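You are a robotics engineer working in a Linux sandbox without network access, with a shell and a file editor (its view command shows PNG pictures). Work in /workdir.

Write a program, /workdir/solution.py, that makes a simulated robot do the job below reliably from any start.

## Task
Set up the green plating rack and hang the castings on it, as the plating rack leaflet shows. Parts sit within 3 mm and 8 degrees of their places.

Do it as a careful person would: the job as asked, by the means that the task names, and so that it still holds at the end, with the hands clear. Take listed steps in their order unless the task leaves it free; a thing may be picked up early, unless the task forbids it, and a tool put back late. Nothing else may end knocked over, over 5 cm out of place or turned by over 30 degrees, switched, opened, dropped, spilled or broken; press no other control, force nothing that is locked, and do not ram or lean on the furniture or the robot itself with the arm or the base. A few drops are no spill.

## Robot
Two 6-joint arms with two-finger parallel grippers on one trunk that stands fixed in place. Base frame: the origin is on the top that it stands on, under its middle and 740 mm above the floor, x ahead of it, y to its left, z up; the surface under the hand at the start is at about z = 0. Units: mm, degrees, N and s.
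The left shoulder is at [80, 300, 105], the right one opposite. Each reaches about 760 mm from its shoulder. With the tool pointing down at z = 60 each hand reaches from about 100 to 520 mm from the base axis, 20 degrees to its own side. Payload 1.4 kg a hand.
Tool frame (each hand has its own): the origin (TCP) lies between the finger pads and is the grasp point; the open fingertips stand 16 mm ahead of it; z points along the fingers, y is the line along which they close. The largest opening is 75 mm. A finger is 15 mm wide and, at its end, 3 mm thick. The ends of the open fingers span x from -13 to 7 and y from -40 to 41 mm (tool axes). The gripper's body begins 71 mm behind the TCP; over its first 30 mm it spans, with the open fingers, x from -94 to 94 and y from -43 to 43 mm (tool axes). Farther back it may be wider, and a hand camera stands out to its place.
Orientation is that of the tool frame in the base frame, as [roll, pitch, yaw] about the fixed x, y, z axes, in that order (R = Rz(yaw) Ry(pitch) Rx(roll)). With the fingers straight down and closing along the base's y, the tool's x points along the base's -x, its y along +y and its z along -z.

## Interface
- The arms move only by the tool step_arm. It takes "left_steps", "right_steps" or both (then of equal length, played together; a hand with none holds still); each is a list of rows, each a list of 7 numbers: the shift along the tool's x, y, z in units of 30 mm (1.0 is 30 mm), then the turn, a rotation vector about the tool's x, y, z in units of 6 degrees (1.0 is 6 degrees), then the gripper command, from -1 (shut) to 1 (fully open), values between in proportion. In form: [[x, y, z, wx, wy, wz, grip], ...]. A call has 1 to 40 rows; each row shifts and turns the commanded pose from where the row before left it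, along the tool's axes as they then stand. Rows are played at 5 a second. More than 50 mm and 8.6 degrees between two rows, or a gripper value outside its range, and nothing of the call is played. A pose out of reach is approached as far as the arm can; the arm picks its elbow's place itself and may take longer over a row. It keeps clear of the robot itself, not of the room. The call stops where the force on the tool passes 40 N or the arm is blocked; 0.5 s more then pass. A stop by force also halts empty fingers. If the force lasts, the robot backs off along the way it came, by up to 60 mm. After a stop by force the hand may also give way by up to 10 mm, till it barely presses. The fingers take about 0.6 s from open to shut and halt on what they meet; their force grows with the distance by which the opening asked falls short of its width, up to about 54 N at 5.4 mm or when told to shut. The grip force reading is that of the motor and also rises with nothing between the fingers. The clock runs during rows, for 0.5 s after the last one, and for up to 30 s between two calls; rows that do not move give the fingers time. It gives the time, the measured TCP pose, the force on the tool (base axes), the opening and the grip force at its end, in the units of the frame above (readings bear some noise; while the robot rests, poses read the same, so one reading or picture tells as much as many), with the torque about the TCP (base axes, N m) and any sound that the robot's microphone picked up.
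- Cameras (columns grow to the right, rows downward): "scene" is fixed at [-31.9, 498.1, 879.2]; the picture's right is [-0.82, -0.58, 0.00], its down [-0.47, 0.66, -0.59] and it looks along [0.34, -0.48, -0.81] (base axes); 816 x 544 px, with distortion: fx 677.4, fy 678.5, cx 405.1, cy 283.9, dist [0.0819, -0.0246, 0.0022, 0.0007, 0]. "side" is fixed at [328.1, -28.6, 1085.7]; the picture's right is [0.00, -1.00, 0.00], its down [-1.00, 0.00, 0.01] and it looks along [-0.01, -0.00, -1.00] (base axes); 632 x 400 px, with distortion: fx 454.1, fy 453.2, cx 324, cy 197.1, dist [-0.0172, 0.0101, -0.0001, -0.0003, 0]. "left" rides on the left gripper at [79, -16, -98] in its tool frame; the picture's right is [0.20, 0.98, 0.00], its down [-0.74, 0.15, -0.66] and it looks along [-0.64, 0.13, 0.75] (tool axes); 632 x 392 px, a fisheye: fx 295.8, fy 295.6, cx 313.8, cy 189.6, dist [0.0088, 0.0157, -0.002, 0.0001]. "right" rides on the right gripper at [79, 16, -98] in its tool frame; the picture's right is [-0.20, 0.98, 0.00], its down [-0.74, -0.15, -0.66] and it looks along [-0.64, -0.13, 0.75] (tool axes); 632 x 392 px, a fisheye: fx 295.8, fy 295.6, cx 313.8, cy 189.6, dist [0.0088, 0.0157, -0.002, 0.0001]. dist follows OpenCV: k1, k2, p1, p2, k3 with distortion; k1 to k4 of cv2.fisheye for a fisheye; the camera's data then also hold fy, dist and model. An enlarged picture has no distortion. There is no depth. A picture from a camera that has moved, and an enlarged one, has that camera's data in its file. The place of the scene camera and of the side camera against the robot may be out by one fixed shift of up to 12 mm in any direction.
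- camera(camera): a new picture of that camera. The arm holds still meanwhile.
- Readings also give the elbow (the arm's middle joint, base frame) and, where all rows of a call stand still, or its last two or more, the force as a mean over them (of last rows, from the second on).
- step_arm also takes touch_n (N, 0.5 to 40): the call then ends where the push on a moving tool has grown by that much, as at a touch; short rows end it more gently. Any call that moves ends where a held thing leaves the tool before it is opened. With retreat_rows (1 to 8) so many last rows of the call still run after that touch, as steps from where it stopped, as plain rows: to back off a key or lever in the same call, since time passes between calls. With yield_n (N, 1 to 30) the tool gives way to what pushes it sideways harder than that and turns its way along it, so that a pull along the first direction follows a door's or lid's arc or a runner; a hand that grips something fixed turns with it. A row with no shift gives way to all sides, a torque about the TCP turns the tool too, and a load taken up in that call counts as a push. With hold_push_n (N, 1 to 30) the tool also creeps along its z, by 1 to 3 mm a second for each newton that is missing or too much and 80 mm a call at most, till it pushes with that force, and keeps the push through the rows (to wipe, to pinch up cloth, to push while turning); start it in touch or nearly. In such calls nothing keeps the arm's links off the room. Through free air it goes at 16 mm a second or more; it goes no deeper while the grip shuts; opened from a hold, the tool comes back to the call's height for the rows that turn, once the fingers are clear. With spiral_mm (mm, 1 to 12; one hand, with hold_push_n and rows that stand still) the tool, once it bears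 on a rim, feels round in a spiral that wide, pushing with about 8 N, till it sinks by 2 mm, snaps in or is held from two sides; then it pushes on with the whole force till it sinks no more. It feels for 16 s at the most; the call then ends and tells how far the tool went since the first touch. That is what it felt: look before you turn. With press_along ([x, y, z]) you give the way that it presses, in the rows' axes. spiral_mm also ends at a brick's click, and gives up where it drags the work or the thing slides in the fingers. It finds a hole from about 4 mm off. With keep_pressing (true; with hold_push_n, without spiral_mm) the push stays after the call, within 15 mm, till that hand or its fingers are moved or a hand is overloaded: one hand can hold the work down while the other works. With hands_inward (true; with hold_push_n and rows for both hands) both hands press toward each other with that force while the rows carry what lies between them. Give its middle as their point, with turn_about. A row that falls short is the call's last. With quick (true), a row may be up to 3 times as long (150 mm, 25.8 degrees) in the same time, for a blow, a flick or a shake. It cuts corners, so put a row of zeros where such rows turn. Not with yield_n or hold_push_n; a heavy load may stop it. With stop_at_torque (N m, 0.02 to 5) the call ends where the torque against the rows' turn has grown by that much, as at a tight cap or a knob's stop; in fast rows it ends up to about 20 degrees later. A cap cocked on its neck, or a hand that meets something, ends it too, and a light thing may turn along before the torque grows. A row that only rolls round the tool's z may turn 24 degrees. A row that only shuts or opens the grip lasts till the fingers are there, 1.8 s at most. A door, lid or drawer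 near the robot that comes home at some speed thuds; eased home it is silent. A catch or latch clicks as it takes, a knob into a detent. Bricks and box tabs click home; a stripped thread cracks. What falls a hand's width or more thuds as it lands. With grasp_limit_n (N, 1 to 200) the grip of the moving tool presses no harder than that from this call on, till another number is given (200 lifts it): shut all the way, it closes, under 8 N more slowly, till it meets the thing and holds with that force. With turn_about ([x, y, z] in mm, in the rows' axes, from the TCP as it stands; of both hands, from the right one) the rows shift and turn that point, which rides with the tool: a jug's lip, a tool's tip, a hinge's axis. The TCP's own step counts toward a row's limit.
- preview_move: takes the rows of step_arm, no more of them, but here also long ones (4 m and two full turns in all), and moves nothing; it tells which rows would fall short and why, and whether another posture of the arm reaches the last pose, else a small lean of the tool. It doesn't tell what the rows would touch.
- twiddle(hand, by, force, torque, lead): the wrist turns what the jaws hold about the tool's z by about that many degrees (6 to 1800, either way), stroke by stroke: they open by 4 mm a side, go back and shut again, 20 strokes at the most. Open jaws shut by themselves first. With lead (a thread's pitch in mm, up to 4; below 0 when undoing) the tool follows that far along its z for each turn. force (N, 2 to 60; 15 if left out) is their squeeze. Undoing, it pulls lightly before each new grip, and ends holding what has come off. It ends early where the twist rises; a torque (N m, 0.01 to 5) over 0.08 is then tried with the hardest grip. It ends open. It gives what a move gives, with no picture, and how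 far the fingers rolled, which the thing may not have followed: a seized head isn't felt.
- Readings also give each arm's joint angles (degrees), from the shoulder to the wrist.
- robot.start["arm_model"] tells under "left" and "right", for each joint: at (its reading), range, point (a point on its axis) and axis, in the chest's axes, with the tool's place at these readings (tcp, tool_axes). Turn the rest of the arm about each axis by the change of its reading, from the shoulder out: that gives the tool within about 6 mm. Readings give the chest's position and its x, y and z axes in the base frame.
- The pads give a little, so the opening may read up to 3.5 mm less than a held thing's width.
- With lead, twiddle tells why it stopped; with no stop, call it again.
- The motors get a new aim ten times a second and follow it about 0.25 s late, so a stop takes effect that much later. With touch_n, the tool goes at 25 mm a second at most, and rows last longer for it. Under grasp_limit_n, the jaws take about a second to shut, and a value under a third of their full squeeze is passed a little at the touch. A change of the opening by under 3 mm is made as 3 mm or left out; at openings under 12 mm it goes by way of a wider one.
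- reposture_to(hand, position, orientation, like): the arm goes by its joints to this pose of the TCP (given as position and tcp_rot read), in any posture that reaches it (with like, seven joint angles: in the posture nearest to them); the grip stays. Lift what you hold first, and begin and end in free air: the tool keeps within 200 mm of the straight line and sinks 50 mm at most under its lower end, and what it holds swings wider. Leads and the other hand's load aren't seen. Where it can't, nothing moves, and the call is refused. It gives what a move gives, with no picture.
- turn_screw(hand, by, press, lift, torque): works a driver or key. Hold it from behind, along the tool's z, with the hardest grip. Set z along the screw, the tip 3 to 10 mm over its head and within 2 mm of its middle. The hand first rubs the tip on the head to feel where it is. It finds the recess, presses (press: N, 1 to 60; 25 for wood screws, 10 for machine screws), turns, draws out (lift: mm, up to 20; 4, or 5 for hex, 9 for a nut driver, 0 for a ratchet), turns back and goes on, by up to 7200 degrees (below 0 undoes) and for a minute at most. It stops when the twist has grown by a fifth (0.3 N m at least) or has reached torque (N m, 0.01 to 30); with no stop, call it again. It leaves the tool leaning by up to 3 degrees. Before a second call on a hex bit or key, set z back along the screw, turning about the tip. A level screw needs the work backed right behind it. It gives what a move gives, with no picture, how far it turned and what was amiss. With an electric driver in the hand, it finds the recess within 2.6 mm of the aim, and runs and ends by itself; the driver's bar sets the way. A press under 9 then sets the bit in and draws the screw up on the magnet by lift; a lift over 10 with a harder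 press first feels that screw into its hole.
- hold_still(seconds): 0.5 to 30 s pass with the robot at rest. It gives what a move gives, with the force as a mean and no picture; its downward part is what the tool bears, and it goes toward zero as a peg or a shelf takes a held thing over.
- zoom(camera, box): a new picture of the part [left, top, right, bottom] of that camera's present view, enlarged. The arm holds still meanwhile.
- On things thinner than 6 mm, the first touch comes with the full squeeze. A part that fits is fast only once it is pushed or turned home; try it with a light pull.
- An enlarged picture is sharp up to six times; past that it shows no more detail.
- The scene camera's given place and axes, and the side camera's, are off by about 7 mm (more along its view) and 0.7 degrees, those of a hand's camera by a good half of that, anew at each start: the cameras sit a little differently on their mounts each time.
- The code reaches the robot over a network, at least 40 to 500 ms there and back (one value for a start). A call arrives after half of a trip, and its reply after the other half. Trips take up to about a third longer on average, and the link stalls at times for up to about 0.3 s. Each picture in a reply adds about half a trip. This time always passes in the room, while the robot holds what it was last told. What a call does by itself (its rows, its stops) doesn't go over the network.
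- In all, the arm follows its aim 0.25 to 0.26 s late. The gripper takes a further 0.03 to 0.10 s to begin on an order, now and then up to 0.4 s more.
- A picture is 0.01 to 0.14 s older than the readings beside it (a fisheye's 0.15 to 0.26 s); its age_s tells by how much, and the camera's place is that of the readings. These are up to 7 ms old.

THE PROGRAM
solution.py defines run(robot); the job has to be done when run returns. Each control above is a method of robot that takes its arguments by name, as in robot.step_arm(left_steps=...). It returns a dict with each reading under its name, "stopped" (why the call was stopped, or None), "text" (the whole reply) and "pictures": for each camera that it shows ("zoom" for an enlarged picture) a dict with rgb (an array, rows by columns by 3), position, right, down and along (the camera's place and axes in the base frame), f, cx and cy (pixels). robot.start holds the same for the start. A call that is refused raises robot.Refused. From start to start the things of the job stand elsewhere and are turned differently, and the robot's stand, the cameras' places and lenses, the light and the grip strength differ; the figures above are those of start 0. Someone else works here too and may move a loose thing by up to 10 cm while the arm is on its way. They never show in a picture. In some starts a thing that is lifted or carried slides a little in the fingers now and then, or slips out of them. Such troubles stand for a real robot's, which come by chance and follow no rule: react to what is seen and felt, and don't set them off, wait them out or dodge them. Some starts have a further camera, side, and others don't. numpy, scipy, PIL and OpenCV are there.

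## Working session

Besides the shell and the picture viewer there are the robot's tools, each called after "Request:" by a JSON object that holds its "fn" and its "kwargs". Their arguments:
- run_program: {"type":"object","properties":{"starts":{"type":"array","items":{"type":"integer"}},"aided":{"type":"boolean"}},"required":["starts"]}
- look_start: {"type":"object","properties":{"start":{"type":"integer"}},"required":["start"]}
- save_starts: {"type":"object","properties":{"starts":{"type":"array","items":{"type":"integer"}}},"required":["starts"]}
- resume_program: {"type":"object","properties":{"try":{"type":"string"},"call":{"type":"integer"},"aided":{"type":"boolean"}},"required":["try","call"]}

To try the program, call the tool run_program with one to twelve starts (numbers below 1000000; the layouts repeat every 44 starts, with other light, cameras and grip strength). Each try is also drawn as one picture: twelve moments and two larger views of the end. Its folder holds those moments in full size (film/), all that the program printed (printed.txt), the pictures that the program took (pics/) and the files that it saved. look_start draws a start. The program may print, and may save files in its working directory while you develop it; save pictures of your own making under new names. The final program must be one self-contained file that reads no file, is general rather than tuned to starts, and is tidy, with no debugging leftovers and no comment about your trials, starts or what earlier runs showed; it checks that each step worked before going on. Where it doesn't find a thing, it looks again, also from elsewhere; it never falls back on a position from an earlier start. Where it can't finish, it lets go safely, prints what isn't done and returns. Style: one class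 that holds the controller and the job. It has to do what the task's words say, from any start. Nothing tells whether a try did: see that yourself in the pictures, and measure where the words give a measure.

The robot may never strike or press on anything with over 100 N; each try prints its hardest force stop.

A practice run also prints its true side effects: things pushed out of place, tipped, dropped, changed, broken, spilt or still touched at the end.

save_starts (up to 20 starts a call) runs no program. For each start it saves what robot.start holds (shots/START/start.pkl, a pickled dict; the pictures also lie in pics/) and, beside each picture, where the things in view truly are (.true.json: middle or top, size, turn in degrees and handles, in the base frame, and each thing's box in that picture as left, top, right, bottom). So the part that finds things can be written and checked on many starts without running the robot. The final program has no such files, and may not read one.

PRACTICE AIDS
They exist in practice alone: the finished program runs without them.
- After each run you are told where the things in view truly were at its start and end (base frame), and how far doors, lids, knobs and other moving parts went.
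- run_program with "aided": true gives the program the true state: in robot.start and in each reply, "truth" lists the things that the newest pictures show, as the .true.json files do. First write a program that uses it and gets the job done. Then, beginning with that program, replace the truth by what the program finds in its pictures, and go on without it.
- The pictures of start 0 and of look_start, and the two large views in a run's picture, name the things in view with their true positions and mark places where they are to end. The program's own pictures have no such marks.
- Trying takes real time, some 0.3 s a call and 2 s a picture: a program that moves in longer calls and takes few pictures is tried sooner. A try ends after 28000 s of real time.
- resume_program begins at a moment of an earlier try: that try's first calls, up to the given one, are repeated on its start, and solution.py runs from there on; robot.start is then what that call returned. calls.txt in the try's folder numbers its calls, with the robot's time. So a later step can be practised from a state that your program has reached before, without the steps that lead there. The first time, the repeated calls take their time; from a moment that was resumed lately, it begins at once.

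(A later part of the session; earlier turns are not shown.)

```bash
cd /workdir && python3 -c "import black" ; python3 -c "import autopep8"; python3 -c "import yapf"; for n in 120 125 130; do cat src/p*.py | awk -v n=$n 'length>n' | wc -l; done; grep -nE '^.{121,}$' src/p*.py | cut -d: -f1,2 | tr '\n' ' ' | sed 's/src\///g; s/\.py//g'; cat ed.py
```

```text
68
25
12
p0:122 p1:55 p2:6 p2:35 p2:46 p2:216 p2:279 p2:285 p2:297 p3:11 p3:15 p3:42 p3:56 p3:59 p3:69 p3:75 p3:102 p3:107 p3:126 p3:179 p3:213 p3:284 p3:292 p3:297 p3:337 p3:379 p3:389 p3:392 p3:393 p3:459 p3:471 p4:36 p4:41 p4:115 p4:133 p4:155 p4:195 p4:210 p4:297 p4:302 p4:381 p5:8 p5:33 p5:34 p5:41 p5:46 p5:47 p5:92 p5:114 p5:143 p5:171 p5:174 p5:211 p5:212 p5:234 p5:352 p5:379 p5:435 p5:459 p5:503 p5:507 p5:511 p5:539 p5:542 p5:562 p5:610 p5:659 p5:701 import glob
def rep(a,b,n=1):
    hit=[f for f in glob.glob('/workdir/src/*') if a in open(f).read()]
    assert len(hit)==1,(len(hit),a[:70]);s=open(hit[0]).read();assert n==0 or s.count(a)==n,(s.count(a),a[:70]);open(hit[0],'w').write(s.replace(a,b))
def span(a,z,b):
    hit=[f for f in glob.glob('/workdir/src/p*') if a in open(f).read()];assert len(hit)==1,(len(hit),a[:70])
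    s=open(hit[0]).read();assert s.count(a)==1,a;i=s.index(a);j=s.index(z,i+1) if z else len(s);open(hit[0],'w').write(s[:i]+b+s[j:])Traceback (most recent call last):
  File "<string>", line 1, in <module>
    import black
ModuleNotFoundError: No module named 'black'
Traceback (most recent call last):
  File "<string>", line 1, in <module>
    import autopep8
ModuleNotFoundError: No module named 'autopep8'
Traceback (most recent call last):
  File "<string>", line 1, in <module>
    import yapf
ModuleNotFoundError: No module named 'yapf'
```

```bash
cd /workdir && cat > wrap.py <<'E'
import tokenize,io,ast,glob
W=120
files=sorted(glob.glob('src/p*.py'));parts=[open(f).read() for f in files]
src='#@@\n'.join(parts);tree=ast.dump(ast.parse(src));skip=set()
while True:
    lines=src.split('\n');bad=[i for i,l in enumerate(lines) if len(l)>W and l not in skip]
    if not bad: break
    i=bad[0];l=lines[i];stack=[];c=[];prev=None;com=None
    for t in tokenize.generate_tokens(io.StringIO(src).readline):
        if t.start[0]>i+1: break
        if t.start[0]==i+1:
            if t.type==tokenize.COMMENT: com=t
            elif stack and prev.start[0]==i+1 and t.string.strip():
                k=0 if t.string in('for',) else 1 if t.string in('if','and','or','else') else 2 if prev.string==',' else 3 if t.string in('+','-','&','|') and l[t.end[1]]==' ' else None
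                if k is not None and t.start[1]<=W+1 and stack[-1]+len(l)-t.start[1]<=W: c.append((len(stack),k,-t.start[1],stack[-1]))
        if t.type==tokenize.OP and t.string in'([{': stack.append(t.end[1])
        if t.type==tokenize.OP and t.string in')]}': stack.pop()
        prev=t
    if com or not c or len(stack)>min(c)[0]: skip.add(l);print(l);continue
    _,_,p,ind=min(c);lines[i:i+1]=[l[:-p].rstrip(),' '*ind+l[-p:]];src='\n'.join(lines)
assert tree==ast.dump(ast.parse(src))
for f,s in zip(files,src.split('#@@\n')): open(f,'w').write(s)
E
python3 wrap.py; for i in 0 1 2 3 4 5; do diff old/src_043/p$i.py src/p$i.py | grep '^>' ; done
```

```text
    """How many degrees are left to the nearest joint limit, or until the wrist comes too near to the first joint's axis."""
    """A shape that is bare steel up to x = coloured_from; its tall faces look grey at angles whose sine is below `sheen`."""
# Pixels by which blur and glare may make a whole outline fatter or thinner.  On a finger's wedge that would hide a shift.
    """The pixels that differ from an earlier view by more than a shadow; the views' `marks` are the same four points."""
    """Where to let go of a part so that it comes to lie at `pose`.  A bar that is held by its faces topples on to its back."""
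FAILED_MEASURES = (ArithmeticError, IndexError, ValueError, cv2.error)  # what a picture without a measurable thing may raise
        """Nudges the fewest joints until the tool is at `target`, within a tolerance that holds in the frame `about`."""
        nodes += [self.solve(arm, frame(*shift) @ self.tool_pose(arm, q) @ frame(z=-out)) for q in ends for *shift, out in (
        """Sets of poses to try for the tray: the one in which it was last seen, then those that a wide view suggests."""
        """Brings the held part to a pose in the rack's frame, with a fresh look if asked; tells whether it got there."""
            if shape.colour == 'silver' and view.name in self.backdrops:  # the label's letters also fit a silver outline
        """Measures all that is on the rack with the fixed cameras, which see best how far along its prong a casting is."""
        if self.in_doubt and seat.attempts > 1 and self.missing(seat.kind):  # what was lost may have come to rest in the seat
>     return np.unique(np.vstack([hull[keep], *(hull[keep] + (hull[~keep, None] - hull[keep]) * shares[..., None])]),
>                      axis=0)
>             cv2.fillConvexPoly(mask, cv2.convexHull((8 * pixels(view, hull)).round().astype(np.int32)), 1, cv2.LINE_8,
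>                                3)
>         total, weight = cv2.filter2D(np.float32(np.dstack([image * seen, seen])), -1, area / area.sum()).transpose(2, 0,
>                                                                                                                    1)
>         steps = [mean(light, (abs(out - 64) < 12) & (abs(along) < 76))
>                  - mean(light, (abs(out - 92) < 12) & (abs(along) < 76), .05)
>     smooth = cv2.GaussianBlur(np.dstack([tint(view, 'pale'), 4 * tint(view, 'copper'), tint(view, 'green')]), (0, 0),
>                               1.)
>         return Bag(kind=kind, pose=pose, aim=pose @ frame(0, -4 * outer, 1.2 * abs(outer)), base=base, thing=None,
>                    attempts=0)
>                 for (kind, radius), bar in zip(RADIUS.items(), bars[::-1])
>                 for y in np.take(PRONGS, [3, 0, 2, 1] if kind == 'large hoop' else [3, 2, 1, 0])]
>         ways = [(60, 14), (60, 24), (60, 2), (55, -12), (45, 14), (45, 25), (45, 34), (30, 34), (35, 40), (25, 45),
>                 (15, 49)]
>         return from_above + [grasp(frame(0, end * along, ry=-90) @ frame(rz=-90 * end), tilt, 1, 14, 18,
>                                    abs(tilt - 10) / 15 + 3 - along / 20)
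>                 + [grasp(frame(z=RADIUS[kind] - 4, rz=90), 0, 0, 11.5, 7, 16 + abs(lean) / 5,
>                          frame(rz=turn) @ frame(rx=lean))
>                 for over in (0, 180) for along, tilt in ([(-4, 0), (-4, 25), (-56, 10), (48, 0)] if over else ways)
>                 for end in (1, -1)]
> MAST = np.array([[np.interp(z, [90, 570, 760], [0, -168, -120]), 0, z, 48 if z < 60 else 32]
>                  for z in range(0, 760, 30)])
>     return tuple(np.clip((points[:, :2] - MAP_LOW) / MAP_CELL + .5, 0,
>                          np.subtract(MAP_CELLS.shape[:2], 1)).astype(int).T)
>                    held=None, hold=None, first_hold=None, width=0., in_step=False, way_out=[], came_by=[],
>                    body_room=12., bumps=[])
>         burden = WEIGHT[arm.held.kind] * jacobian(frames,
>                                                   (frames[-1] @ arm.hold)[:3, 3])[2] if arm.held else np.zeros(6)
>             rows = np.kron(np.eye(2), here[:3, :3].T) @ jacobian(chain(arm.side, arm.q), here[:3, 3]) / tolerance[:,
>                                                                                                                   None]
>                 choices.append((np.sum((miss - rows @ step) ** 2) + .6 * np.sum(rows * used @ noise * rows * used),
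>                                 step))
>         balls = np.vstack([np.zeros((0, 4))]
>                           + [self.body_balls(arm, arm.q, self.tool_pose(arm), 75, 0) for arm in arms])
>         return np.r_[self.gaps(balls, others, [arm.held], 16., cautious),
>                      min(16., self.body_gap(arm, q) + 10 - arm.body_room)]
>         nodes += [np.r_[q[0], PARKED[1:4] + [0, -raised, 0], q[4:] * roll] for q in ends for raised in (0, 25)
>                   for roll in (0, 1)]
>             (0, 0, 45, 0), (0, 0, 100, 0), (0, 0, 0, 50), (0, 0, 0, 110), (-70, 0, 30, 0), (0, 70, 5, 0), (0, -70, 5,
>                                                                                                            0))]
>         postures = [PARKED + [swing, 30 * lean, -40 * lean, 0, 0, 0] for swing in range(-105, 106, 15)
>                     for lean in range(3)]
>         return np.vstack([self.robot_balls([arm]),
>                           self.body_balls(arm, self.solve(arm, tool), tool, 75) + [0, 0, 0, self.arm_room + 18]])
>         balls = np.vstack([MAST]
>                           + [self.body_balls(arm, q, tool, 0, 0) for arm, q, tool in postures if arm.name != view.name])
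>             mask |= grown(paint(view, hand_shape(arm.opening).hulls, tool),
>                           1.5 + view.f / norm((tool - view.pose)[:3, 3]))
>         fits = [fit(view, SHAPES['frame'], self.rack.pose, spread([2.5, 2.5, .5, .1, .1, .5]),
>                     self.masked(view, self.rack), (4, 3))
>         return np.array([twist(back @ pose_for(self.errors + nudge)) / .05
>                          for nudge in .05 * np.eye(len(self.errors))]).T
>             view = self.look_at(arm.name, np.vstack([points[norm(points - near, axis=1) < 135], near + 25 * CORNERS]),
>                                 8)
>         found = fit(view, shape, tool, loose, nothing, (16, 12, 9, 7, 5, 4, 3),
>                     max(starts, key=lambda start: start[0])[1])
>                 sideways = abs(balls[:, 1] - (middle[1] + 300 * arm.side) / 2).max() - abs(middle[1]
>                                                                                            - 300 * arm.side) / 2
>                 fits.append((found.score * (1 + prong_tips_show(view, found.pose, hidden)) + prongs - number / 9,
>                              found))
>         return np.any([sample(np.uint8(mask), project(view, MAP_CELLS)) > 0
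>                        for view, mask in zip(self.overviews, masks)], 0)
>             shifts = [(-far, 0, high + 68 - 1.5 * far), (-21, 0, high), (-2, 0, high)] if high else [(-8, 0, 33),
>                                                                                                      (0, 0, 26)]
>             cramped = arm.body_room - min(self.body_gap(arm, angles)
>                                           for angles in path[[0, 2, -1] if on_rack else [0, -1]])
>             cost += max(0, 9 - spare) / 3 + max(0, 65 - path[0, 2]) / 8 + max(0, cramped + 20) / 8 + max(0, cramped
>                                                                                                          - 12) / 2
>                 if room < least and (on_rack or room < least - 5.5
>                                      or self.gap(balls * [1, 1, 1, .8], others, [ignored], 0.) < least):
>                     cost += 2 - 2 * gap_to(SHAPES['frame'], self.rack.pose,
>                                            self.body_balls(arm, path[0], deeper, grasp.width + 4), 1.)
>                 cost += (2.5 - room) / 2 + 4 * doubtful + TIGHT * ((room < 0 or spare < 3 or cramped > 0)
>                                                                    + 1. * (room < -1.5))
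>         return sum(.5 + (tried.arm is arm and tried.grasp is grasp)
>                    for tried in self.tries if norm(tried.at - pose[:3, 3]) < 15)
>                                     if (reach := self.best_release(pick.arm, thing, pose, righted(pick.grasp)))),
>                                    (None, None))
>         if first and is_bar and not (bar_ends_show(view, found.pose, hidden)
>                                      and prong_tips_show(view, found.pose, hidden) > -.7):
>             return fit(view, CLOSE_UPS[kind], tool @ guess, spread([2.5, .5, 2.5, *turns], inv(guess) @ frame(z=12)),
>                        hidden)
>         ways = [(0, [.15] * 3)] * (kind in RADIUS) + [(tip, [askew, 5, askew])
>                                                       for tip in sorted(range(-75, 76, 15), key=abs)]
>             around = np.random.default_rng(0).uniform([-35, -3, -25, -35, -35, -100], [35, 45, 25, 3, 35, 100],
>                                                       (3000, 6))
>             postures = (q for q in PARKED + [self.idle_swing(idle, self.rack.pose) + 12 * idle.side, 0, 0, 0, 0, 0]
>                         + around
>             ways = [[1.5] * 3 + [.15] * 3] * (thing.kind in RADIUS) + [[far] * 3 + SEAT_PLAY[thing.kind]
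>                                                                        for far in (1.5, 5)]
>         for hold in [arm.hold, arm.first_hold] + [inv(grasp.pose)
>                                                   for grasp in GRASPS[thing.kind] if thing.kind in RADIUS]:
>             self.bring(arm, frame(*apply(frame(rz=angle + angle // 360 * 45), [2 + angle // 360, 0, 0])) @ dipped,
>                        pace=3., free=False)
>             if not self.attempt(self.sight_held, arm,
>                                 self.sight_rack(arm)) or abs(twist(inv(hold) @ arm.hold)).max() > 7:
>         return max(zip(results, guesses),
>                    key=lambda pair: pair[0].score - abs(twist(inv(thing.seat.pose) @ pair[1])).sum() / 200)[0]
>         thing = seat.thing or Bag(kind=seat.kind, pose=self.rack.pose @ seat.pose, seat=seat, on_rack=seat.pose,
>                                   lead=1.)
>         doubtful = [self.review_seat(seat, views)
>                     for seat in self.seats if seat.thing or seat.attempts and self.missing(seat.kind)]
>         self.glide(arm, [axis @ frame(rz=-angle) @ inv(axis) @ tool for angle in np.linspace(0, yaw, 8)[1:]], 10.,
>                    free=False)
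>         path = list(itertools.takewhile(lambda q: leeway(q) > 0
>                                         and self.gaps_at(arm, q, others, False).min() > 0, path))
>                 print(f'not done: a {seat.kind} is', 'not quite in its place' if seat.thing
>                       else 'missing from the rack')
```

```bash
cd /workdir && cp old/src_043/p*.py src/ && cat > e1.py <<'E'
from ed import *
rep('''"""How many degrees are left to the nearest joint limit, or until the wrist comes too near to the first joint's axis."""''','''"""How many degrees are left to the nearest joint limit, or until the wrist nears the first joint's axis."""''')
rep('''"""A shape that is bare steel up to x = coloured_from; its tall faces look grey at angles whose sine is below `sheen`."""''','''"""A shape that is bare up to x = coloured_from; its tall faces look grey at angles with a sine below `sheen`."""''')
rep("# Pixels by which blur and glare may make a whole outline fatter or thinner.  On a finger's wedge that would hide a shift.","# Pixels by which blur and glare may fatten or thin a whole outline.  On a finger's wedge that would hide a shift.")
rep('''"""The pixels that differ from an earlier view by more than a shadow; the views' `marks` are the same four points."""''','''"""The pixels that differ from an earlier view by more than a shadow; their `marks` are the same four points."""''')
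rep('''"""Where to let go of a part so that it comes to lie at `pose`.  A bar that is held by its faces topples on to its back."""''','''"""Where to let go of a part so that it comes to lie at `pose`.  A bar held by its faces topples over."""''')
rep("FAILED_MEASURES = (ArithmeticError, IndexError, ValueError, cv2.error)  # what a picture without a measurable thing may raise","FAILED_MEASURES = (ArithmeticError, IndexError, ValueError, cv2.error)  # from a picture with nothing to measure")
rep('''"""Nudges the fewest joints until the tool is at `target`, within a tolerance that holds in the frame `about`."""''','''"""Nudges the fewest joints until the tool is at `target`, within a tolerance given in the frame `about`."""''')
rep('''        nodes += [self.solve(arm, frame(*shift) @ self.tool_pose(arm, q) @ frame(z=-out)) for q in ends for *shift, out in (
            (0, 0, 45, 0), (0, 0, 100, 0), (0, 0, 0, 50), (0, 0, 0, 110), (-70, 0, 30, 0), (0, 70, 5, 0), (0, -70, 5, 0))]
''','''        nodes += [self.solve(arm, frame(*shift) @ self.tool_pose(arm, q) @ frame(z=-out))
                  for q in ends for *shift, out in ESCAPES]
''')
rep("HOME_GROUND = ","""# Ways out of a narrow place: a shift in the base's axes, and one back along the fingers.
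ESCAPES = [(0, 0, 45, 0), (0, 0, 100, 0), (0, 0, 0, 50), (0, 0, 0, 110), (-70, 0, 30, 0), (0, 70, 5, 0), (0, -70, 5, 0)]
HOME_GROUND = """)
rep('''"""Sets of poses to try for the tray: the one in which it was last seen, then those that a wide view suggests."""''','''"""Sets of poses to try for the tray: where it was last seen, then those that a wide view suggests."""''')
rep('''"""Brings the held part to a pose in the rack's frame, with a fresh look if asked; tells whether it got there."""''','''"""Brings the held part to a pose in the rack's frame, looking anew if asked; tells whether it got there."""''')
rep("            if shape.colour == 'silver' and view.name in self.backdrops:  # the label's letters also fit a silver outline","            if shape.colour == 'silver' and view.name in self.backdrops:  # the label's letters also fit that outline")
rep('''"""Measures all that is on the rack with the fixed cameras, which see best how far along its prong a casting is."""''','''"""Measures all that is on the rack with the fixed cameras, which see best where on its prong a casting is."""''')
rep("self.missing(seat.kind):  # what was lost may have come to rest in the seat","self.missing(seat.kind):  # a lost part may have ended in the seat")
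rep('''    return np.unique(np.vstack([hull[keep], *(hull[keep] + (hull[~keep, None] - hull[keep]) * shares[..., None])]), axis=0)''','''    crossings = hull[keep] + (hull[~keep, None] - hull[keep]) * shares[..., None]
    return np.unique(np.vstack([hull[keep], *crossings]), axis=0)''')
rep('''            cv2.fillConvexPoly(mask, cv2.convexHull((8 * pixels(view, hull)).round().astype(np.int32)), 1, cv2.LINE_8, 3)''','''            corners = (8 * pixels(view, hull)).round().astype(np.int32)
            cv2.fillConvexPoly(mask, cv2.convexHull(corners), 1, cv2.LINE_8, 3)''')
rep('''        total, weight = cv2.filter2D(np.float32(np.dstack([image * seen, seen])), -1, area / area.sum()).transpose(2, 0, 1)''','''        total, weight = cv2.split(cv2.filter2D(np.float32(np.dstack([image * seen, seen])), -1, area / area.sum()))''')
rep('''    smooth = cv2.GaussianBlur(np.dstack([tint(view, 'pale'), 4 * tint(view, 'copper'), tint(view, 'green')]), (0, 0), 1.)''','''    tints = np.dstack([tint(view, 'pale'), 4 * tint(view, 'copper'), tint(view, 'green')])
    smooth = cv2.GaussianBlur(tints, (0, 0), 1.)''')
rep('''        return Bag(kind=kind, pose=pose, aim=pose @ frame(0, -4 * outer, 1.2 * abs(outer)), base=base, thing=None, attempts=0)''','''        aim = pose @ frame(0, -4 * outer, 1.2 * abs(outer))
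        return Bag(kind=kind, pose=pose, aim=aim, base=base, thing=None, attempts=0)''')
rep('''    return tuple(np.clip((points[:, :2] - MAP_LOW) / MAP_CELL + .5, 0, np.subtract(MAP_CELLS.shape[:2], 1)).astype(int).T)''','''    cells = np.clip((points[:, :2] - MAP_LOW) / MAP_CELL + .5, 0, np.subtract(MAP_CELLS.shape[:2], 1))
    return tuple(cells.astype(int).T)''')
rep('''        burden = WEIGHT[arm.held.kind] * jacobian(frames, (frames[-1] @ arm.hold)[:3, 3])[2] if arm.held else np.zeros(6)''','''        burden = np.zeros(6)
        if arm.held:
            burden = WEIGHT[arm.held.kind] * jacobian(frames, (frames[-1] @ arm.hold)[:3, 3])[2]''')
rep('''            rows = np.kron(np.eye(2), here[:3, :3].T) @ jacobian(chain(arm.side, arm.q), here[:3, 3]) / tolerance[:, None]''','''            rows = np.kron(np.eye(2), here[:3, :3].T) @ jacobian(chain(arm.side, arm.q), here[:3, 3])
            rows /= tolerance[:, None]''')
rep('''                choices.append((np.sum((miss - rows @ step) ** 2) + .6 * np.sum(rows * used @ noise * rows * used), step))''','''                scatter = np.sum(rows * used @ noise * rows * used)
                choices.append((np.sum((miss - rows @ step) ** 2) + .6 * scatter, step))''')
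rep('''        balls = np.vstack([MAST] + [self.body_balls(arm, q, tool, 0, 0) for arm, q, tool in postures if arm.name != view.name])''','''        balls = np.vstack([MAST] + [self.body_balls(arm, q, tool, 0, 0)
                                    for arm, q, tool in postures if arm.name != view.name])''')
rep('''            view = self.look_at(arm.name, np.vstack([points[norm(points - near, axis=1) < 135], near + 25 * CORNERS]), 8)''','''            points = np.vstack([points[norm(points - near, axis=1) < 135], near + 25 * CORNERS])
            view = self.look_at(arm.name, points, 8)''')
rep('''                sideways = abs(balls[:, 1] - (middle[1] + 300 * arm.side) / 2).max() - abs(middle[1] - 300 * arm.side) / 2''','''                midway = (middle[1] + 300 * arm.side) / 2
                sideways = abs(balls[:, 1] - midway).max() - abs(middle[1] - midway)''')
rep('''                fits.append((found.score * (1 + prong_tips_show(view, found.pose, hidden)) + prongs - number / 9, found))''','''                tips = prong_tips_show(view, found.pose, hidden)
                fits.append((found.score * (1 + tips) + prongs - number / 9, found))''')
rep('''            shifts = [(-far, 0, high + 68 - 1.5 * far), (-21, 0, high), (-2, 0, high)] if high else [(-8, 0, 33), (0, 0, 26)]''','''            shifts = [(-8, 0, 33), (0, 0, 26)]
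            if high:
                shifts = [(-far, 0, high + 68 - 1.5 * far), (-21, 0, high), (-2, 0, high)]''')
rep('''            cramped = arm.body_room - min(self.body_gap(arm, angles) for angles in path[[0, 2, -1] if on_rack else [0, -1]])
            cost += max(0, 9 - spare) / 3 + max(0, 65 - path[0, 2]) / 8 + max(0, cramped + 20) / 8 + max(0, cramped - 12) / 2''','''            stops = path[[0, 2, -1] if on_rack else [0, -1]]
            cramped = arm.body_room - min(self.body_gap(arm, angles) for angles in stops)
            cost += max(0, 9 - spare) / 3 + max(0, 65 - path[0, 2]) / 8
            cost += max(0, cramped + 20) / 8 + max(0, cramped - 12) / 2''')
rep('''                cost += (2.5 - room) / 2 + 4 * doubtful + TIGHT * ((room < 0 or spare < 3 or cramped > 0) + 1. * (room < -1.5))''','''                cost += (2.5 - room) / 2 + 4 * doubtful
                cost += TIGHT * (room < 0 or spare < 3 or cramped > 0) + TIGHT * (room < -1.5)''')
rep('''                first, down = next(((pick, reach) for pick in firsts
                                    if (reach := self.best_release(pick.arm, thing, pose, righted(pick.grasp)))), (None, None))''','''                releases = ((pick, self.best_release(pick.arm, thing, pose, righted(pick.grasp))) for pick in firsts)
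                first, down = next(filter(all, releases), (None, None))''')
rep('''            return fit(view, CLOSE_UPS[kind], tool @ guess, spread([2.5, .5, 2.5, *turns], inv(guess) @ frame(z=12)), hidden)''','''            cov = spread([2.5, .5, 2.5, *turns], inv(guess) @ frame(z=12))
            return fit(view, CLOSE_UPS[kind], tool @ guess, cov, hidden)''')
rep('''        ways = [(0, [.15] * 3)] * (kind in RADIUS) + [(tip, [askew, 5, askew]) for tip in sorted(range(-75, 76, 15), key=abs)]''','''        ways = [(0, [.15] * 3)] * (kind in RADIUS)
        ways += [(tip, [askew, 5, askew]) for tip in sorted(range(-75, 76, 15), key=abs)]''')
rep('''            around = np.random.default_rng(0).uniform([-35, -3, -25, -35, -35, -100], [35, 45, 25, 3, 35, 100], (3000, 6))
            postures = (q for q in PARKED + [self.idle_swing(idle, self.rack.pose) + 12 * idle.side, 0, 0, 0, 0, 0] + around
                        if promise(q) > .5)''','''            aside = PARKED + [self.idle_swing(idle, self.rack.pose) + 12 * idle.side, 0, 0, 0, 0, 0]
            low, high = aside - [35, 3, 25, 35, 35, 100], aside + [35, 45, 25, 3, 35, 100]
            postures = (q for q in np.random.default_rng(0).uniform(low, high, (3000, 6)) if promise(q) > .5)''')
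rep('''            ways = [[1.5] * 3 + [.15] * 3] * (thing.kind in RADIUS) + [[far] * 3 + SEAT_PLAY[thing.kind] for far in (1.5, 5)]''','''            ways = [[1.5] * 3 + [.15] * 3] * (thing.kind in RADIUS)
            ways += [[far] * 3 + SEAT_PLAY[thing.kind] for far in (1.5, 5)]''')
rep('''        for hold in [arm.hold, arm.first_hold] + [inv(grasp.pose) for grasp in GRASPS[thing.kind] if thing.kind in RADIUS]:''','''        swung = [inv(grasp.pose) for grasp in GRASPS[thing.kind] if thing.kind in RADIUS]
        for hold in (arm.hold, arm.first_hold, *swung):''')
rep('''        for angle in range(0, 720, 90):
''','''        for shift in RUBBING:
''')
rep('''            self.bring(arm, frame(*apply(frame(rz=angle + angle // 360 * 45), [2 + angle // 360, 0, 0])) @ dipped, pace=3., free=False)''','''            self.bring(arm, frame(*shift) @ dipped, pace=3., free=False)''')
rep("SEAT_PLAY = ","RUBBING = [(2.5, 0), (0, 2.5), (-2.5, 0), (0, -2.5), (2.4, 2.4), (-2.4, 2.4), (-2.4, -2.4), (2.4, -2.4), (0, 0)]\nSEAT_PLAY = ")
rep('''            if not self.attempt(self.sight_held, arm, self.sight_rack(arm)) or abs(twist(inv(hold) @ arm.hold)).max() > 7:''','''            seen = self.attempt(self.sight_held, arm, self.sight_rack(arm))
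            if not seen or abs(twist(inv(hold) @ arm.hold)).max() > 7:''')
rep('''        return max(zip(results, guesses), key=lambda pair: pair[0].score - abs(twist(inv(thing.seat.pose) @ pair[1])).sum() / 200)[0]''','''        oddness = [abs(twist(inv(thing.seat.pose) @ guess)).sum() / 200 for guess in guesses]
        return max(zip(results, oddness), key=lambda pair: pair[0].score - pair[1])[0]''')
rep('''        thing = seat.thing or Bag(kind=seat.kind, pose=self.rack.pose @ seat.pose, seat=seat, on_rack=seat.pose, lead=1.)''','''        place = self.rack.pose @ seat.pose
        thing = seat.thing or Bag(kind=seat.kind, pose=place, seat=seat, on_rack=seat.pose, lead=1.)''')
rep('''        self.glide(arm, [axis @ frame(rz=-angle) @ inv(axis) @ tool for angle in np.linspace(0, yaw, 8)[1:]], 10., free=False)''','''        arc = [axis @ frame(rz=-angle) @ inv(axis) @ tool for angle in np.linspace(0, yaw, 8)[1:]]
        self.glide(arm, arc, 10., free=False)''')
rep('''        path = (self.solve(arm, frame(z=-down) @ tool) for down in range(5, 400, 5))
        path = list(itertools.takewhile(lambda q: leeway(q) > 0 and self.gaps_at(arm, q, others, False).min() > 0, path))''','''        path = list(itertools.takewhile(lambda q: leeway(q) > 0 and self.gaps_at(arm, q, others, False).min() > 0,
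                                        (self.solve(arm, frame(z=-down) @ tool) for down in range(5, 400, 5))))''')
rep('''                print(f'not done: a {seat.kind} is', 'not quite in its place' if seat.thing else 'missing from the rack')''','''                fault = 'not quite in its place' if seat.thing else 'missing from the rack'
                print(f'not done: a {seat.kind} is {fault}')''')
rep('''                self.move_rack_to(best_fit(view, shape, rack_guesses(view), [6, 6, 2, .5, .5, 4],
                                           view.hidden).pose)''','''                self.move_rack_to(best_fit(view, shape, rack_guesses(view), [6, 6, 2, .5, .5, 4], view.hidden).pose)''')
rep('''class PlatingRackJob:
''','''class PlatingRackJob:
    """Controls both arms, and fills the rack's seats in the leaflet's order."""

''')
E
python3 e1.py && python3 wrap.py; ./mk.sh && python3 chk.py && time ./fk.sh 0 5 ; ./mk.sh final; grep -nE "start|trial|run [0-9]|debug|TODO" solution.py | grep -v "starts\b" | cut -c1-140
```

```text
2463 solution.py
undefined set() unused set()
{'setback'} unused {'_'}
2
5 [367, 85, -2] ok 74s T b, 
2338 solution.py
469:def fit(view, shape, guess, cov, hidden, reaches=(12, 9, 7, 5, 4, 3), start=None):
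471:    pose = slide(view, shape, guess, cov, hidden)[1] if start is None else start
771:HOME_GROUND = CORNERS[::2, :2] * [400, 385] + [140, 0]  # what the arms cover at the start
794:        self.lenses = dict(robot.start['pictures'])
798:        self.read(robot.start)
826:        start = self.robot.start
827:        tool = frame(*start[name + '_position'])
828:        tool[:3, :3] = Rotation.from_euler('xyz', start[name + '_tcp_rot'], degrees=True).as_matrix()
real	1m14.118s
user	2m18.594s
sys	0m0.244s
```

Request:
{"fn": "run_program", "kwargs": {"starts": [32,33,34,35,36,37]}}

```text
start 32: the program ran to its end; ended at 1472 s after 646 calls; force stops 0; side effects: none; picture: runs/044_start32/film.png
truly, at the start (base frame, mm): plating rack frame middle [331.0, 93.0, 108.0], turned -96.0 degrees; pronged bar middle [330.0, 268.0, 9.0], turned 1.0 degrees; pronged bar middle [392.0, 317.0, 9.0], turned 2.0 degrees; pronged bar middle [399.0, 415.0, 9.0], turned -177.0 degrees; cast ring middle [166.0, -96.0, 12.0], turned -176.0 degrees; cast ring middle [265.0, -263.0, 12.0], turned 82.0 degrees; cast ring middle [418.0, -120.0, 12.0], turned 34.0 degrees; cast ring middle [116.0, 10.0, 12.0], turned 38.0 degrees; cast medium hoop middle [240.0, -147.0, 20.0], turned -90.0 degrees; cast medium hoop middle [280.0, -147.0, 20.0], turned -90.0 degrees; cast medium hoop middle [320.0, -147.0, 20.0], turned -90.0 degrees; cast medium hoop middle [360.0, -147.0, 20.0], turned -90.0 degrees; cast large hoop middle [240.0, -91.0, 23.0], turned -90.0 degrees; cast large hoop middle [280.0, -91.0, 23.0], turned -90.0 degrees; cast large hoop middle [320.0, -91.0, 23.0], turned -90.0 degrees; cast large hoop middle [360.0, -91.0, 23.0], turned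 -90.0 degrees
truly, at the end (base frame, mm): plating rack frame middle [331.0, 93.0, 108.0], turned -96.0 degrees; pronged bar middle [305.0, 97.0, 121.0], turned -96.0 degrees; pronged bar middle [260.0, 102.0, 71.0], turned -96.0 degrees; pronged bar middle [349.0, 91.0, 171.0], turned -96.0 degrees; cast ring middle [356.0, 168.0, 155.0], turned -96.0 degrees; cast ring middle [345.0, 65.0, 155.0], turned -96.0 degrees; cast ring middle [341.0, 14.0, 155.0], turned -98.0 degrees; cast ring middle [350.0, 117.0, 155.0], turned -96.0 degrees; cast medium hoop middle [296.0, 19.0, 101.0], turned 84.0 degrees; cast medium hoop middle [305.0, 123.0, 101.0], turned -96.0 degrees; cast medium hoop middle [312.0, 175.0, 102.0], turned -96.0 degrees; cast medium hoop middle [300.0, 71.0, 101.0], turned -96.0 degrees; cast large hoop middle [266.0, 180.0, 49.0], turned -94.0 degrees; cast large hoop middle [250.0, 24.0, 48.0], turned -98.0 degrees; cast large hoop middle [261.0, 128.0, 48.0], turned -96.0 degrees; cast large hoop middle [255.0, 76.0, 49.0], turned -94.0 degrees

start 33: the program ran to its end; ended at 1471 s after 635 calls; force stops 0; side effects: none; picture: runs/044_start33/film.png
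truly, at the start (base frame, mm): plating rack frame middle [325.0, 102.0, 108.0], turned -89.0 degrees; pronged bar middle [303.0, 259.0, 9.0], turned 0.0 degrees; pronged bar middle [282.0, 325.0, 9.0], turned -3.0 degrees; pronged bar middle [275.0, 389.0, 9.0], turned -6.0 degrees; cast ring middle [204.0, -32.0, 12.0], turned -44.0 degrees; cast ring middle [418.0, -97.0, 12.0], turned 65.0 degrees; cast ring middle [88.0, 14.0, 12.0], turned 72.0 degrees; cast ring middle [403.0, -257.0, 12.0], turned -113.0 degrees; cast medium hoop middle [240.0, -147.0, 20.0], turned -90.0 degrees; cast medium hoop middle [280.0, -147.0, 20.0], turned -90.0 degrees; cast medium hoop middle [320.0, -147.0, 20.0], turned -90.0 degrees; cast medium hoop middle [360.0, -147.0, 20.0], turned -90.0 degrees; cast large hoop middle [240.0, -91.0, 23.0], turned -90.0 degrees; cast large hoop middle [280.0, -91.0, 23.0], turned -90.0 degrees; cast large hoop middle [320.0, -91.0, 23.0], turned -90.0 degrees; cast large hoop middle [360.0, -91.0, 23.0], turned -90.0 degrees
truly, at the end (base frame, mm): plating rack frame middle [325.0, 102.0, 108.0], turned -89.0 degrees; pronged bar middle [344.0, 102.0, 171.0], turned -89.0 degrees; pronged bar middle [254.0, 102.0, 71.0], turned -89.0 degrees; pronged bar middle [299.0, 103.0, 121.0], turned -89.0 degrees; cast ring middle [341.0, 180.0, 155.0], turned -89.0 degrees; cast ring middle [342.0, 23.0, 155.0], turned 89.0 degrees; cast ring middle [341.0, 127.0, 155.0], turned -90.0 degrees; cast ring middle [342.0, 76.0, 155.0], turned -90.0 degrees; cast medium hoop middle [298.0, 25.0, 101.0], turned -89.0 degrees; cast medium hoop middle [298.0, 181.0, 101.0], turned -89.0 degrees; cast medium hoop middle [297.0, 129.0, 101.0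], turned -89.0 degrees; cast medium hoop middle [297.0, 77.0, 101.0], turned -89.0 degrees; cast large hoop middle [250.0, 180.0, 48.0], turned -88.0 degrees; cast large hoop middle [252.0, 25.0, 48.0], turned -91.0 degrees; cast large hoop middle [251.0, 128.0, 48.0], turned -89.0 degrees; cast large hoop middle [252.0, 76.0, 48.0], turned -90.0 degrees

start 34: the program ran to its end; ended at 3421 s after 2269 calls; force stops 0; side effects: none; picture: runs/044_start34/film.png
truly, at the start (base frame, mm): plating rack frame middle [395.0, 35.0, 108.0], turned -94.0 degrees; pronged bar middle [382.0, 207.0, 9.0], turned 2.0 degrees; pronged bar middle [358.0, 260.0, 9.0], turned -1.0 degrees; pronged bar middle [294.0, 314.0, 9.0], turned 177.0 degrees; cast ring middle [169.0, 56.0, 12.0], turned 56.0 degrees; cast ring middle [406.0, -305.0, 12.0], turned 13.0 degrees; cast ring middle [170.0, -327.0, 12.0], turned 58.0 degrees; cast ring middle [209.0, -169.0, 12.0], turned -174.0 degrees; cast medium hoop middle [304.0, -192.0, 20.0], turned -93.0 degrees; cast medium hoop middle [344.0, -195.0, 20.0], turned -93.0 degrees; cast medium hoop middle [384.0, -197.0, 20.0], turned -93.0 degrees; cast medium hoop middle [424.0, -199.0, 20.0], turned -93.0 degrees; cast large hoop middle [307.0, -136.0, 23.0], turned -93.0 degrees; cast large hoop middle [347.0, -139.0, 23.0], turned -93.0 degrees; cast large hoop middle [387.0, -141.0, 23.0], turned -93.0 degrees; cast large hoop middle [427.0, -144.0, 23.0], turned -93.0 degrees
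truly, at the end (base frame, mm): plating rack frame middle [395.0, 35.0, 108.0], turned -94.0 degrees; pronged bar middle [369.0, 37.0, 121.0], turned -94.0 degrees; pronged bar middle [324.0, 41.0, 71.0], turned -94.0 degrees; pronged bar middle [414.0, 33.0, 171.0], turned -94.0 degrees; cast ring middle [417.0, 111.0, 155.0], turned 87.0 degrees; cast ring middle [409.0, -45.0, 155.0], turned 84.0 degrees; cast ring middle [411.0, 7.0, 155.0], turned -95.0 degrees; cast ring middle [415.0, 59.0, 155.0], turned -94.0 degrees; cast medium hoop middle [373.0, 115.0, 101.0], turned -93.0 degrees; cast medium hoop middle [369.0, 63.0, 101.0], turned -94.0 degrees; cast medium hoop middle [367.0, 11.0, 101.0], turned -94.0 degrees; cast medium hoop middle [363.0, -41.0, 102.0], turned -95.0 degrees; cast large hoop middle [326.0, 118.0, 48.0], turned -92.0 degrees; cast large hoop middle [317.0, -38.0, 48.0], turned -95.0 degrees; cast large hoop middle [325.0, 66.0, 49.0], turned -96.0 degrees; cast large hoop middle [322.0, 14.0, 48.0], turned -94.0 degrees
the left arm stopped: stopped in row 22 (left hand): the held thing left the tool; the commanded pose is now the measured one
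the fingers missed the hook
something is in the way to the hook
something is in the way to the hook
something is in the way to the hook
something is in the way to the hook
something is in the way to the hook
something is in the way to the hook
something is in the way to the hook
something is in the way to the hook
something is in the way to the hook
something is in the way to the hook
the hook is not where it was
something is in the way to the hook
something is in the way to the hook
something is in the way to the hook
something is in the way to the hook
something is in the way to the hook
something is in the way to the hook
something is in the way to the hook
something is in the way to the hook
something is in the way to the hook
something is in the way to the hook
something is in the way to the hook
not done: a hook is missing from the rack
not done: a hook is missing from the rack

start 35: the program ran to its end; ended at 1627 s after 703 calls; force stops 0; side effects: none; picture: runs/044_start35/film.png
truly, at the start (base frame, mm): plating rack frame middle [344.0, 77.0, 108.0], turned -91.0 degrees; pronged bar middle [272.0, 243.0, 9.0], turned 0.0 degrees; pronged bar middle [286.0, 335.0, 9.0], turned 0.0 degrees; pronged bar middle [243.0, 380.0, 9.0], turned 0.0 degrees; cast ring middle [254.0, -302.0, 12.0], turned 42.0 degrees; cast ring middle [83.0, -78.0, 12.0], turned -173.0 degrees; cast ring middle [122.0, -175.0, 12.0], turned -152.0 degrees; cast ring middle [199.0, -268.0, 12.0], turned -1.0 degrees; cast medium hoop middle [240.0, -147.0, 20.0], turned -90.0 degrees; cast medium hoop middle [280.0, -147.0, 20.0], turned -90.0 degrees; cast medium hoop middle [320.0, -147.0, 20.0], turned -90.0 degrees; cast medium hoop middle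 [360.0, -147.0, 20.0], turned -90.0 degrees; cast large hoop middle [240.0, -91.0, 23.0], turned -90.0 degrees; cast large hoop middle [280.0, -91.0, 23.0], turned -90.0 degrees; cast large hoop middle [320.0, -91.0, 23.0], turned -90.0 degrees; cast large hoop middle [360.0, -91.0, 23.0], turned -90.0 degrees
truly, at the end (base frame, mm): plating rack frame middle [344.0, 77.0, 108.0], turned -91.0 degrees; pronged bar middle [272.0, 80.0, 71.0], turned -91.0 degrees; pronged bar middle [362.0, 78.0, 171.0], turned -91.0 degrees; pronged bar middle [317.0, 79.0, 121.0], turned -91.0 degrees; cast ring middle [361.0, 104.0, 155.0], turned 89.0 degrees; cast ring middle [359.0, 0.0, 155.0], turned -89.0 degrees; cast ring middle [359.0, 52.0, 155.0], turned -91.0 degrees; cast ring middle [362.0, 156.0, 155.0], turned 89.0 degrees; cast medium hoop middle [314.0, 1.0, 101.0], turned -91.0 degrees; cast medium hoop middle [318.0, 157.0, 101.0], turned -91.0 degrees; cast medium hoop middle [314.0, 105.0, 101.0], turned -91.0 degrees; cast medium hoop middle [316.0, 53.0, 101.0], turned -91.0 degrees; cast large hoop middle [271.0, 158.0, 48.0], turned -88.0 degrees; cast large hoop middle [270.0, 1.0, 48.0], turned -92.0 degrees; cast large hoop middle [270.0, 106.0, 49.0], turned 90.0 degrees; cast large hoop middle [269.0, 54.0, 49.0], turned 89.0 degrees
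something is in the way to the hook

start 36: the program ran to its end; ended at 1553 s after 634 calls; force stops 0; side effects: none; picture: runs/044_start36/film.png
truly, at the start (base frame, mm): plating rack frame middle [400.0, 97.0, 108.0], turned -92.0 degrees; pronged bar middle [350.0, 264.0, 9.0], turned 0.0 degrees; pronged bar middle [364.0, 323.0, 9.0], turned 2.0 degrees; pronged bar middle [341.0, 396.0, 9.0], turned 3.0 degrees; cast ring middle [413.0, -247.0, 12.0], turned -52.0 degrees; cast ring middle [220.0, -29.0, 12.0], turned -92.0 degrees; cast ring middle [484.0, -137.0, 12.0], turned -107.0 degrees; cast medium hoop middle [312.0, -128.0, 20.0], turned -90.0 degrees; cast medium hoop middle [352.0, -128.0, 20.0], turned -90.0 degrees; cast medium hoop middle [392.0, -128.0, 20.0], turned -90.0 degrees; cast medium hoop middle [432.0, -128.0, 20.0], turned -90.0 degrees; cast large hoop middle [312.0, -72.0, 23.0], turned -90.0 degrees; cast large hoop middle [352.0, -72.0, 23.0], turned -90.0 degrees; cast large hoop middle [392.0, -72.0, 23.0], turned -90.0 degrees; cast large hoop middle [432.0, -72.0, 23.0], turned -90.0 degrees; copper hook middle [183.0, 229.0, 6.0], turned 178.0 degrees
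truly, at the end (base frame, mm): plating rack frame middle [400.0, 97.0, 108.0], turned -92.0 degrees; pronged bar middle [329.0, 100.0, 71.0], turned -92.0 degrees; pronged bar middle [374.0, 99.0, 121.0], turned -92.0 degrees; pronged bar middle [419.0, 96.0, 171.0], turned -92.0 degrees; cast ring middle [417.0, 71.0, 155.0], turned -92.0 degrees; cast ring middle [418.0, 122.0, 155.0], turned -92.0 degrees; cast ring middle [420.0, 175.0, 155.0], turned 88.0 degrees; cast ring middle [415.0, 18.0, 155.0], turned -92.0 degrees; cast medium hoop middle [376.0, 177.0, 101.0], turned -91.0 degrees; cast medium hoop middle [374.0, 125.0, 101.0], turned -92.0 degrees; cast medium hoop middle [372.0, 73.0, 101.0], turned -92.0 degrees; cast medium hoop middle [370.0, 21.0, 101.0], turned -92.0 degrees; cast large hoop middle [329.0, 178.0, 48.0], turned -91.0 degrees; cast large hoop middle [325.0, 23.0, 48.0], turned -93.0 degrees; cast large hoop middle [329.0, 127.0, 49.0], turned -95.0 degrees; cast large hoop middle [326.0, 74.0, 49.0], turned 89.0 degrees

start 37: the program ran to its end; ended at 1258 s after 577 calls; force stops 0; side effects: none; picture: runs/044_start37/film.png
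truly, at the start (base frame, mm): plating rack frame middle [377.0, 48.0, 108.0], turned -93.0 degrees; pronged bar middle [341.0, 219.0, 9.0], turned 3.0 degrees; pronged bar middle [392.0, 274.0, 9.0], turned 3.0 degrees; pronged bar middle [261.0, 342.0, 9.0], turned 177.0 degrees; cast ring middle [473.0, -211.0, 12.0], turned -34.0 degrees; cast ring middle [477.0, -172.0, 12.0], turned -93.0 degrees; cast ring middle [242.0, -192.0, 12.0], turned -31.0 degrees; cast ring middle [206.0, -66.0, 12.0], turned -48.0 degrees; cast medium hoop middle [293.0, -198.0, 20.0], turned -92.0 degrees; cast medium hoop middle [333.0, -199.0, 20.0], turned -92.0 degrees; cast medium hoop middle [373.0, -201.0, 20.0], turned -92.0 degrees; cast medium hoop middle [413.0, -202.0, 20.0], turned -92.0 degrees; cast large hoop middle [294.0, -142.0, 23.0], turned -92.0 degrees; cast large hoop middle [334.0, -143.0, 23.0], turned -92.0 degrees; cast large hoop middle [374.0, -145.0, 23.0], turned -92.0 degrees; cast large hoop middle [414.0, -146.0, 23.0], turned -92.0 degrees
truly, at the end (base frame, mm): plating rack frame middle [377.0, 48.0, 108.0], turned -93.0 degrees; pronged bar middle [305.0, 53.0, 71.0], turned -93.0 degrees; pronged bar middle [350.0, 50.0, 121.0], turned -93.0 degrees; pronged bar middle [395.0, 46.0, 171.0], turned -93.0 degrees; cast ring middle [393.0, 21.0, 155.0], turned -93.0 degrees; cast ring middle [389.0, -31.0, 155.0], turned -94.0 degrees; cast ring middle [397.0, 124.0, 155.0], turned -92.0 degrees; cast ring middle [395.0, 73.0, 155.0], turned -93.0 degrees; cast medium hoop middle [353.0, 128.0, 101.0], turned -92.0 degrees; cast medium hoop middle [350.0, 76.0, 101.0], turned -93.0 degrees; cast medium hoop middle [348.0, 24.0, 101.0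], turned -91.0 degrees; cast medium hoop middle [344.0, -28.0, 101.0], turned -94.0 degrees; cast large hoop middle [308.0, 130.0, 48.0], turned -92.0 degrees; cast large hoop middle [300.0, -25.0, 48.0], turned -95.0 degrees; cast large hoop middle [306.0, 79.0, 48.0], turned -93.0 degrees; cast large hoop middle [303.0, 27.0, 48.0], turned -93.0 degrees
```

View /workdir/runs/044_start34/film.png

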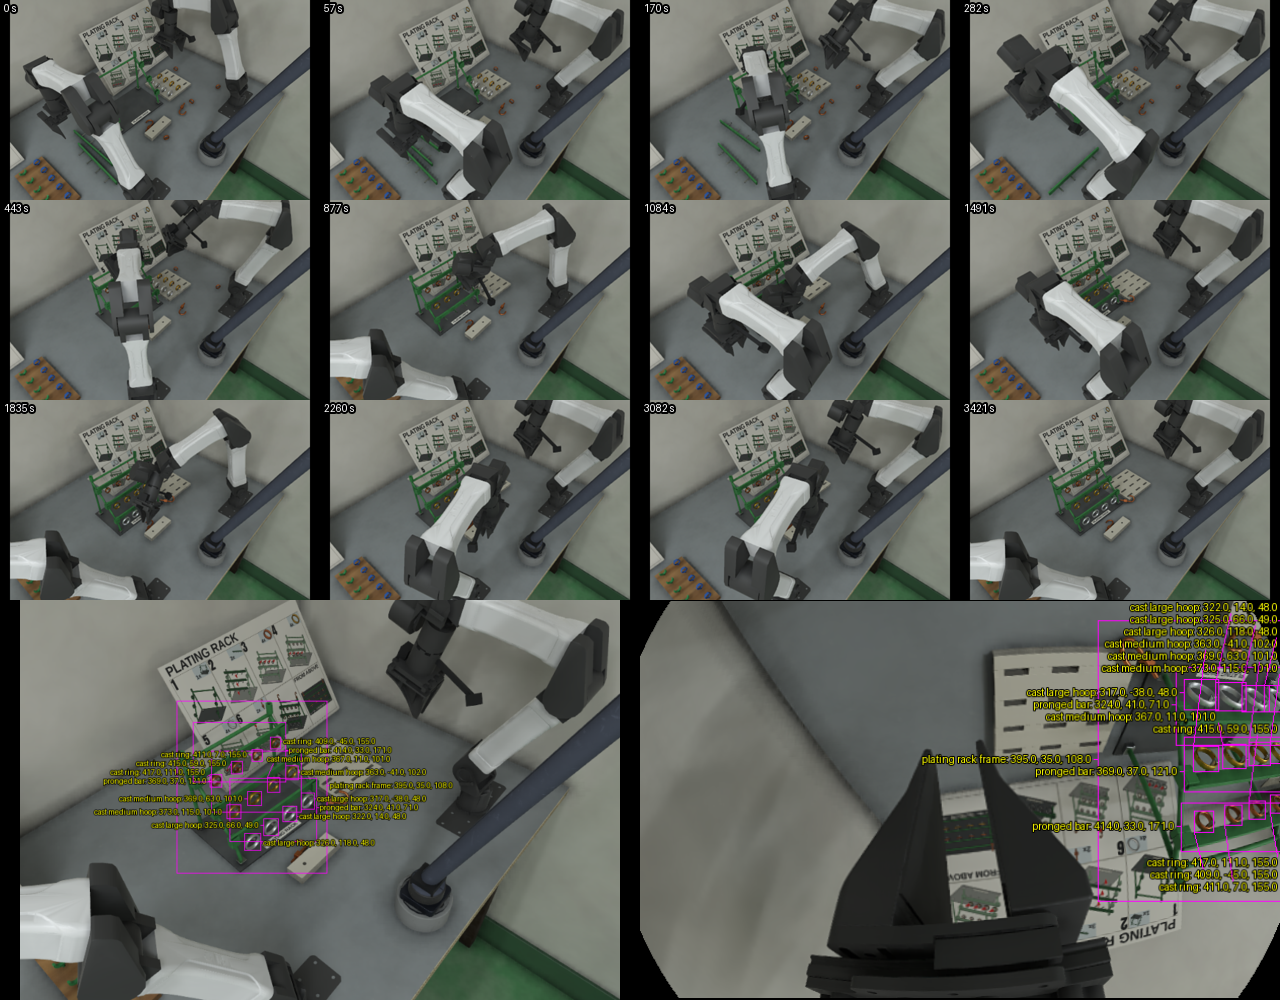

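```bash
cd /workdir; df -h . | tail -1; ls runs/044_start34 runs/044_start34/film; ls runs/044_start34/pics | wc -l; ls runs/044_start34/pics | tail -4; head -c 600 runs/044_start34/calls.txt; grep -n "left the tool\|stop" runs/044_start34/calls.txt | cut -c1-200 | head
```

```text
/dev/vda        252G   17G   65G  21% /
runs/044_start34:
calls.txt
film
film.png
pics
printed.txt
solution.py

runs/044_start34/film:
00_0s.png
01_57s.png
02_170s.png
03_282s.png
04_443s.png
05_877s.png
06_1084s.png
07_1491s.png
08_1835s.png
09_2260s.png
10_3082s.png
11_3421s.png
2982
995_zoom.json
995_zoom.png
996_zoom.json
996_zoom.png
1 1.3 s reposture_to
2 1.4 s zoom
3 6.0 s step_arm
4 6.8 s reposture_to
5 6.9 s zoom
6 11.5 s step_arm
7 11.6 s zoom
8 11.8 s zoom
9 16.4 s step_arm
10 16.6 s zoom
11 17.4 s zoom
12 23.2 s step_arm
13 23.2 s zoom
14 23.4 s zoom
15 31.3 s step_arm
16 31.4 s zoom
17 39.7 s step_arm
18 39.8 s zoom
19 47.5 s step_arm
20 47.6 s zoom
21 52.4 s step_arm
22 52.4 s zoom
23 56.9 s step_arm
24 60.0 s step_arm
25 60.1 s zoom
26 60.2 s zoom
27 67.5 s step_arm
28 67.6 s zoom
29 75.8 s step_arm
30 75.8 s zoom
31 82.6 s step_arm
32 82.6 s zoom
33 91.2 s step_arm
34 91.2 s zoom
35 95.9 s step_arm
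36 104.2 s st
```

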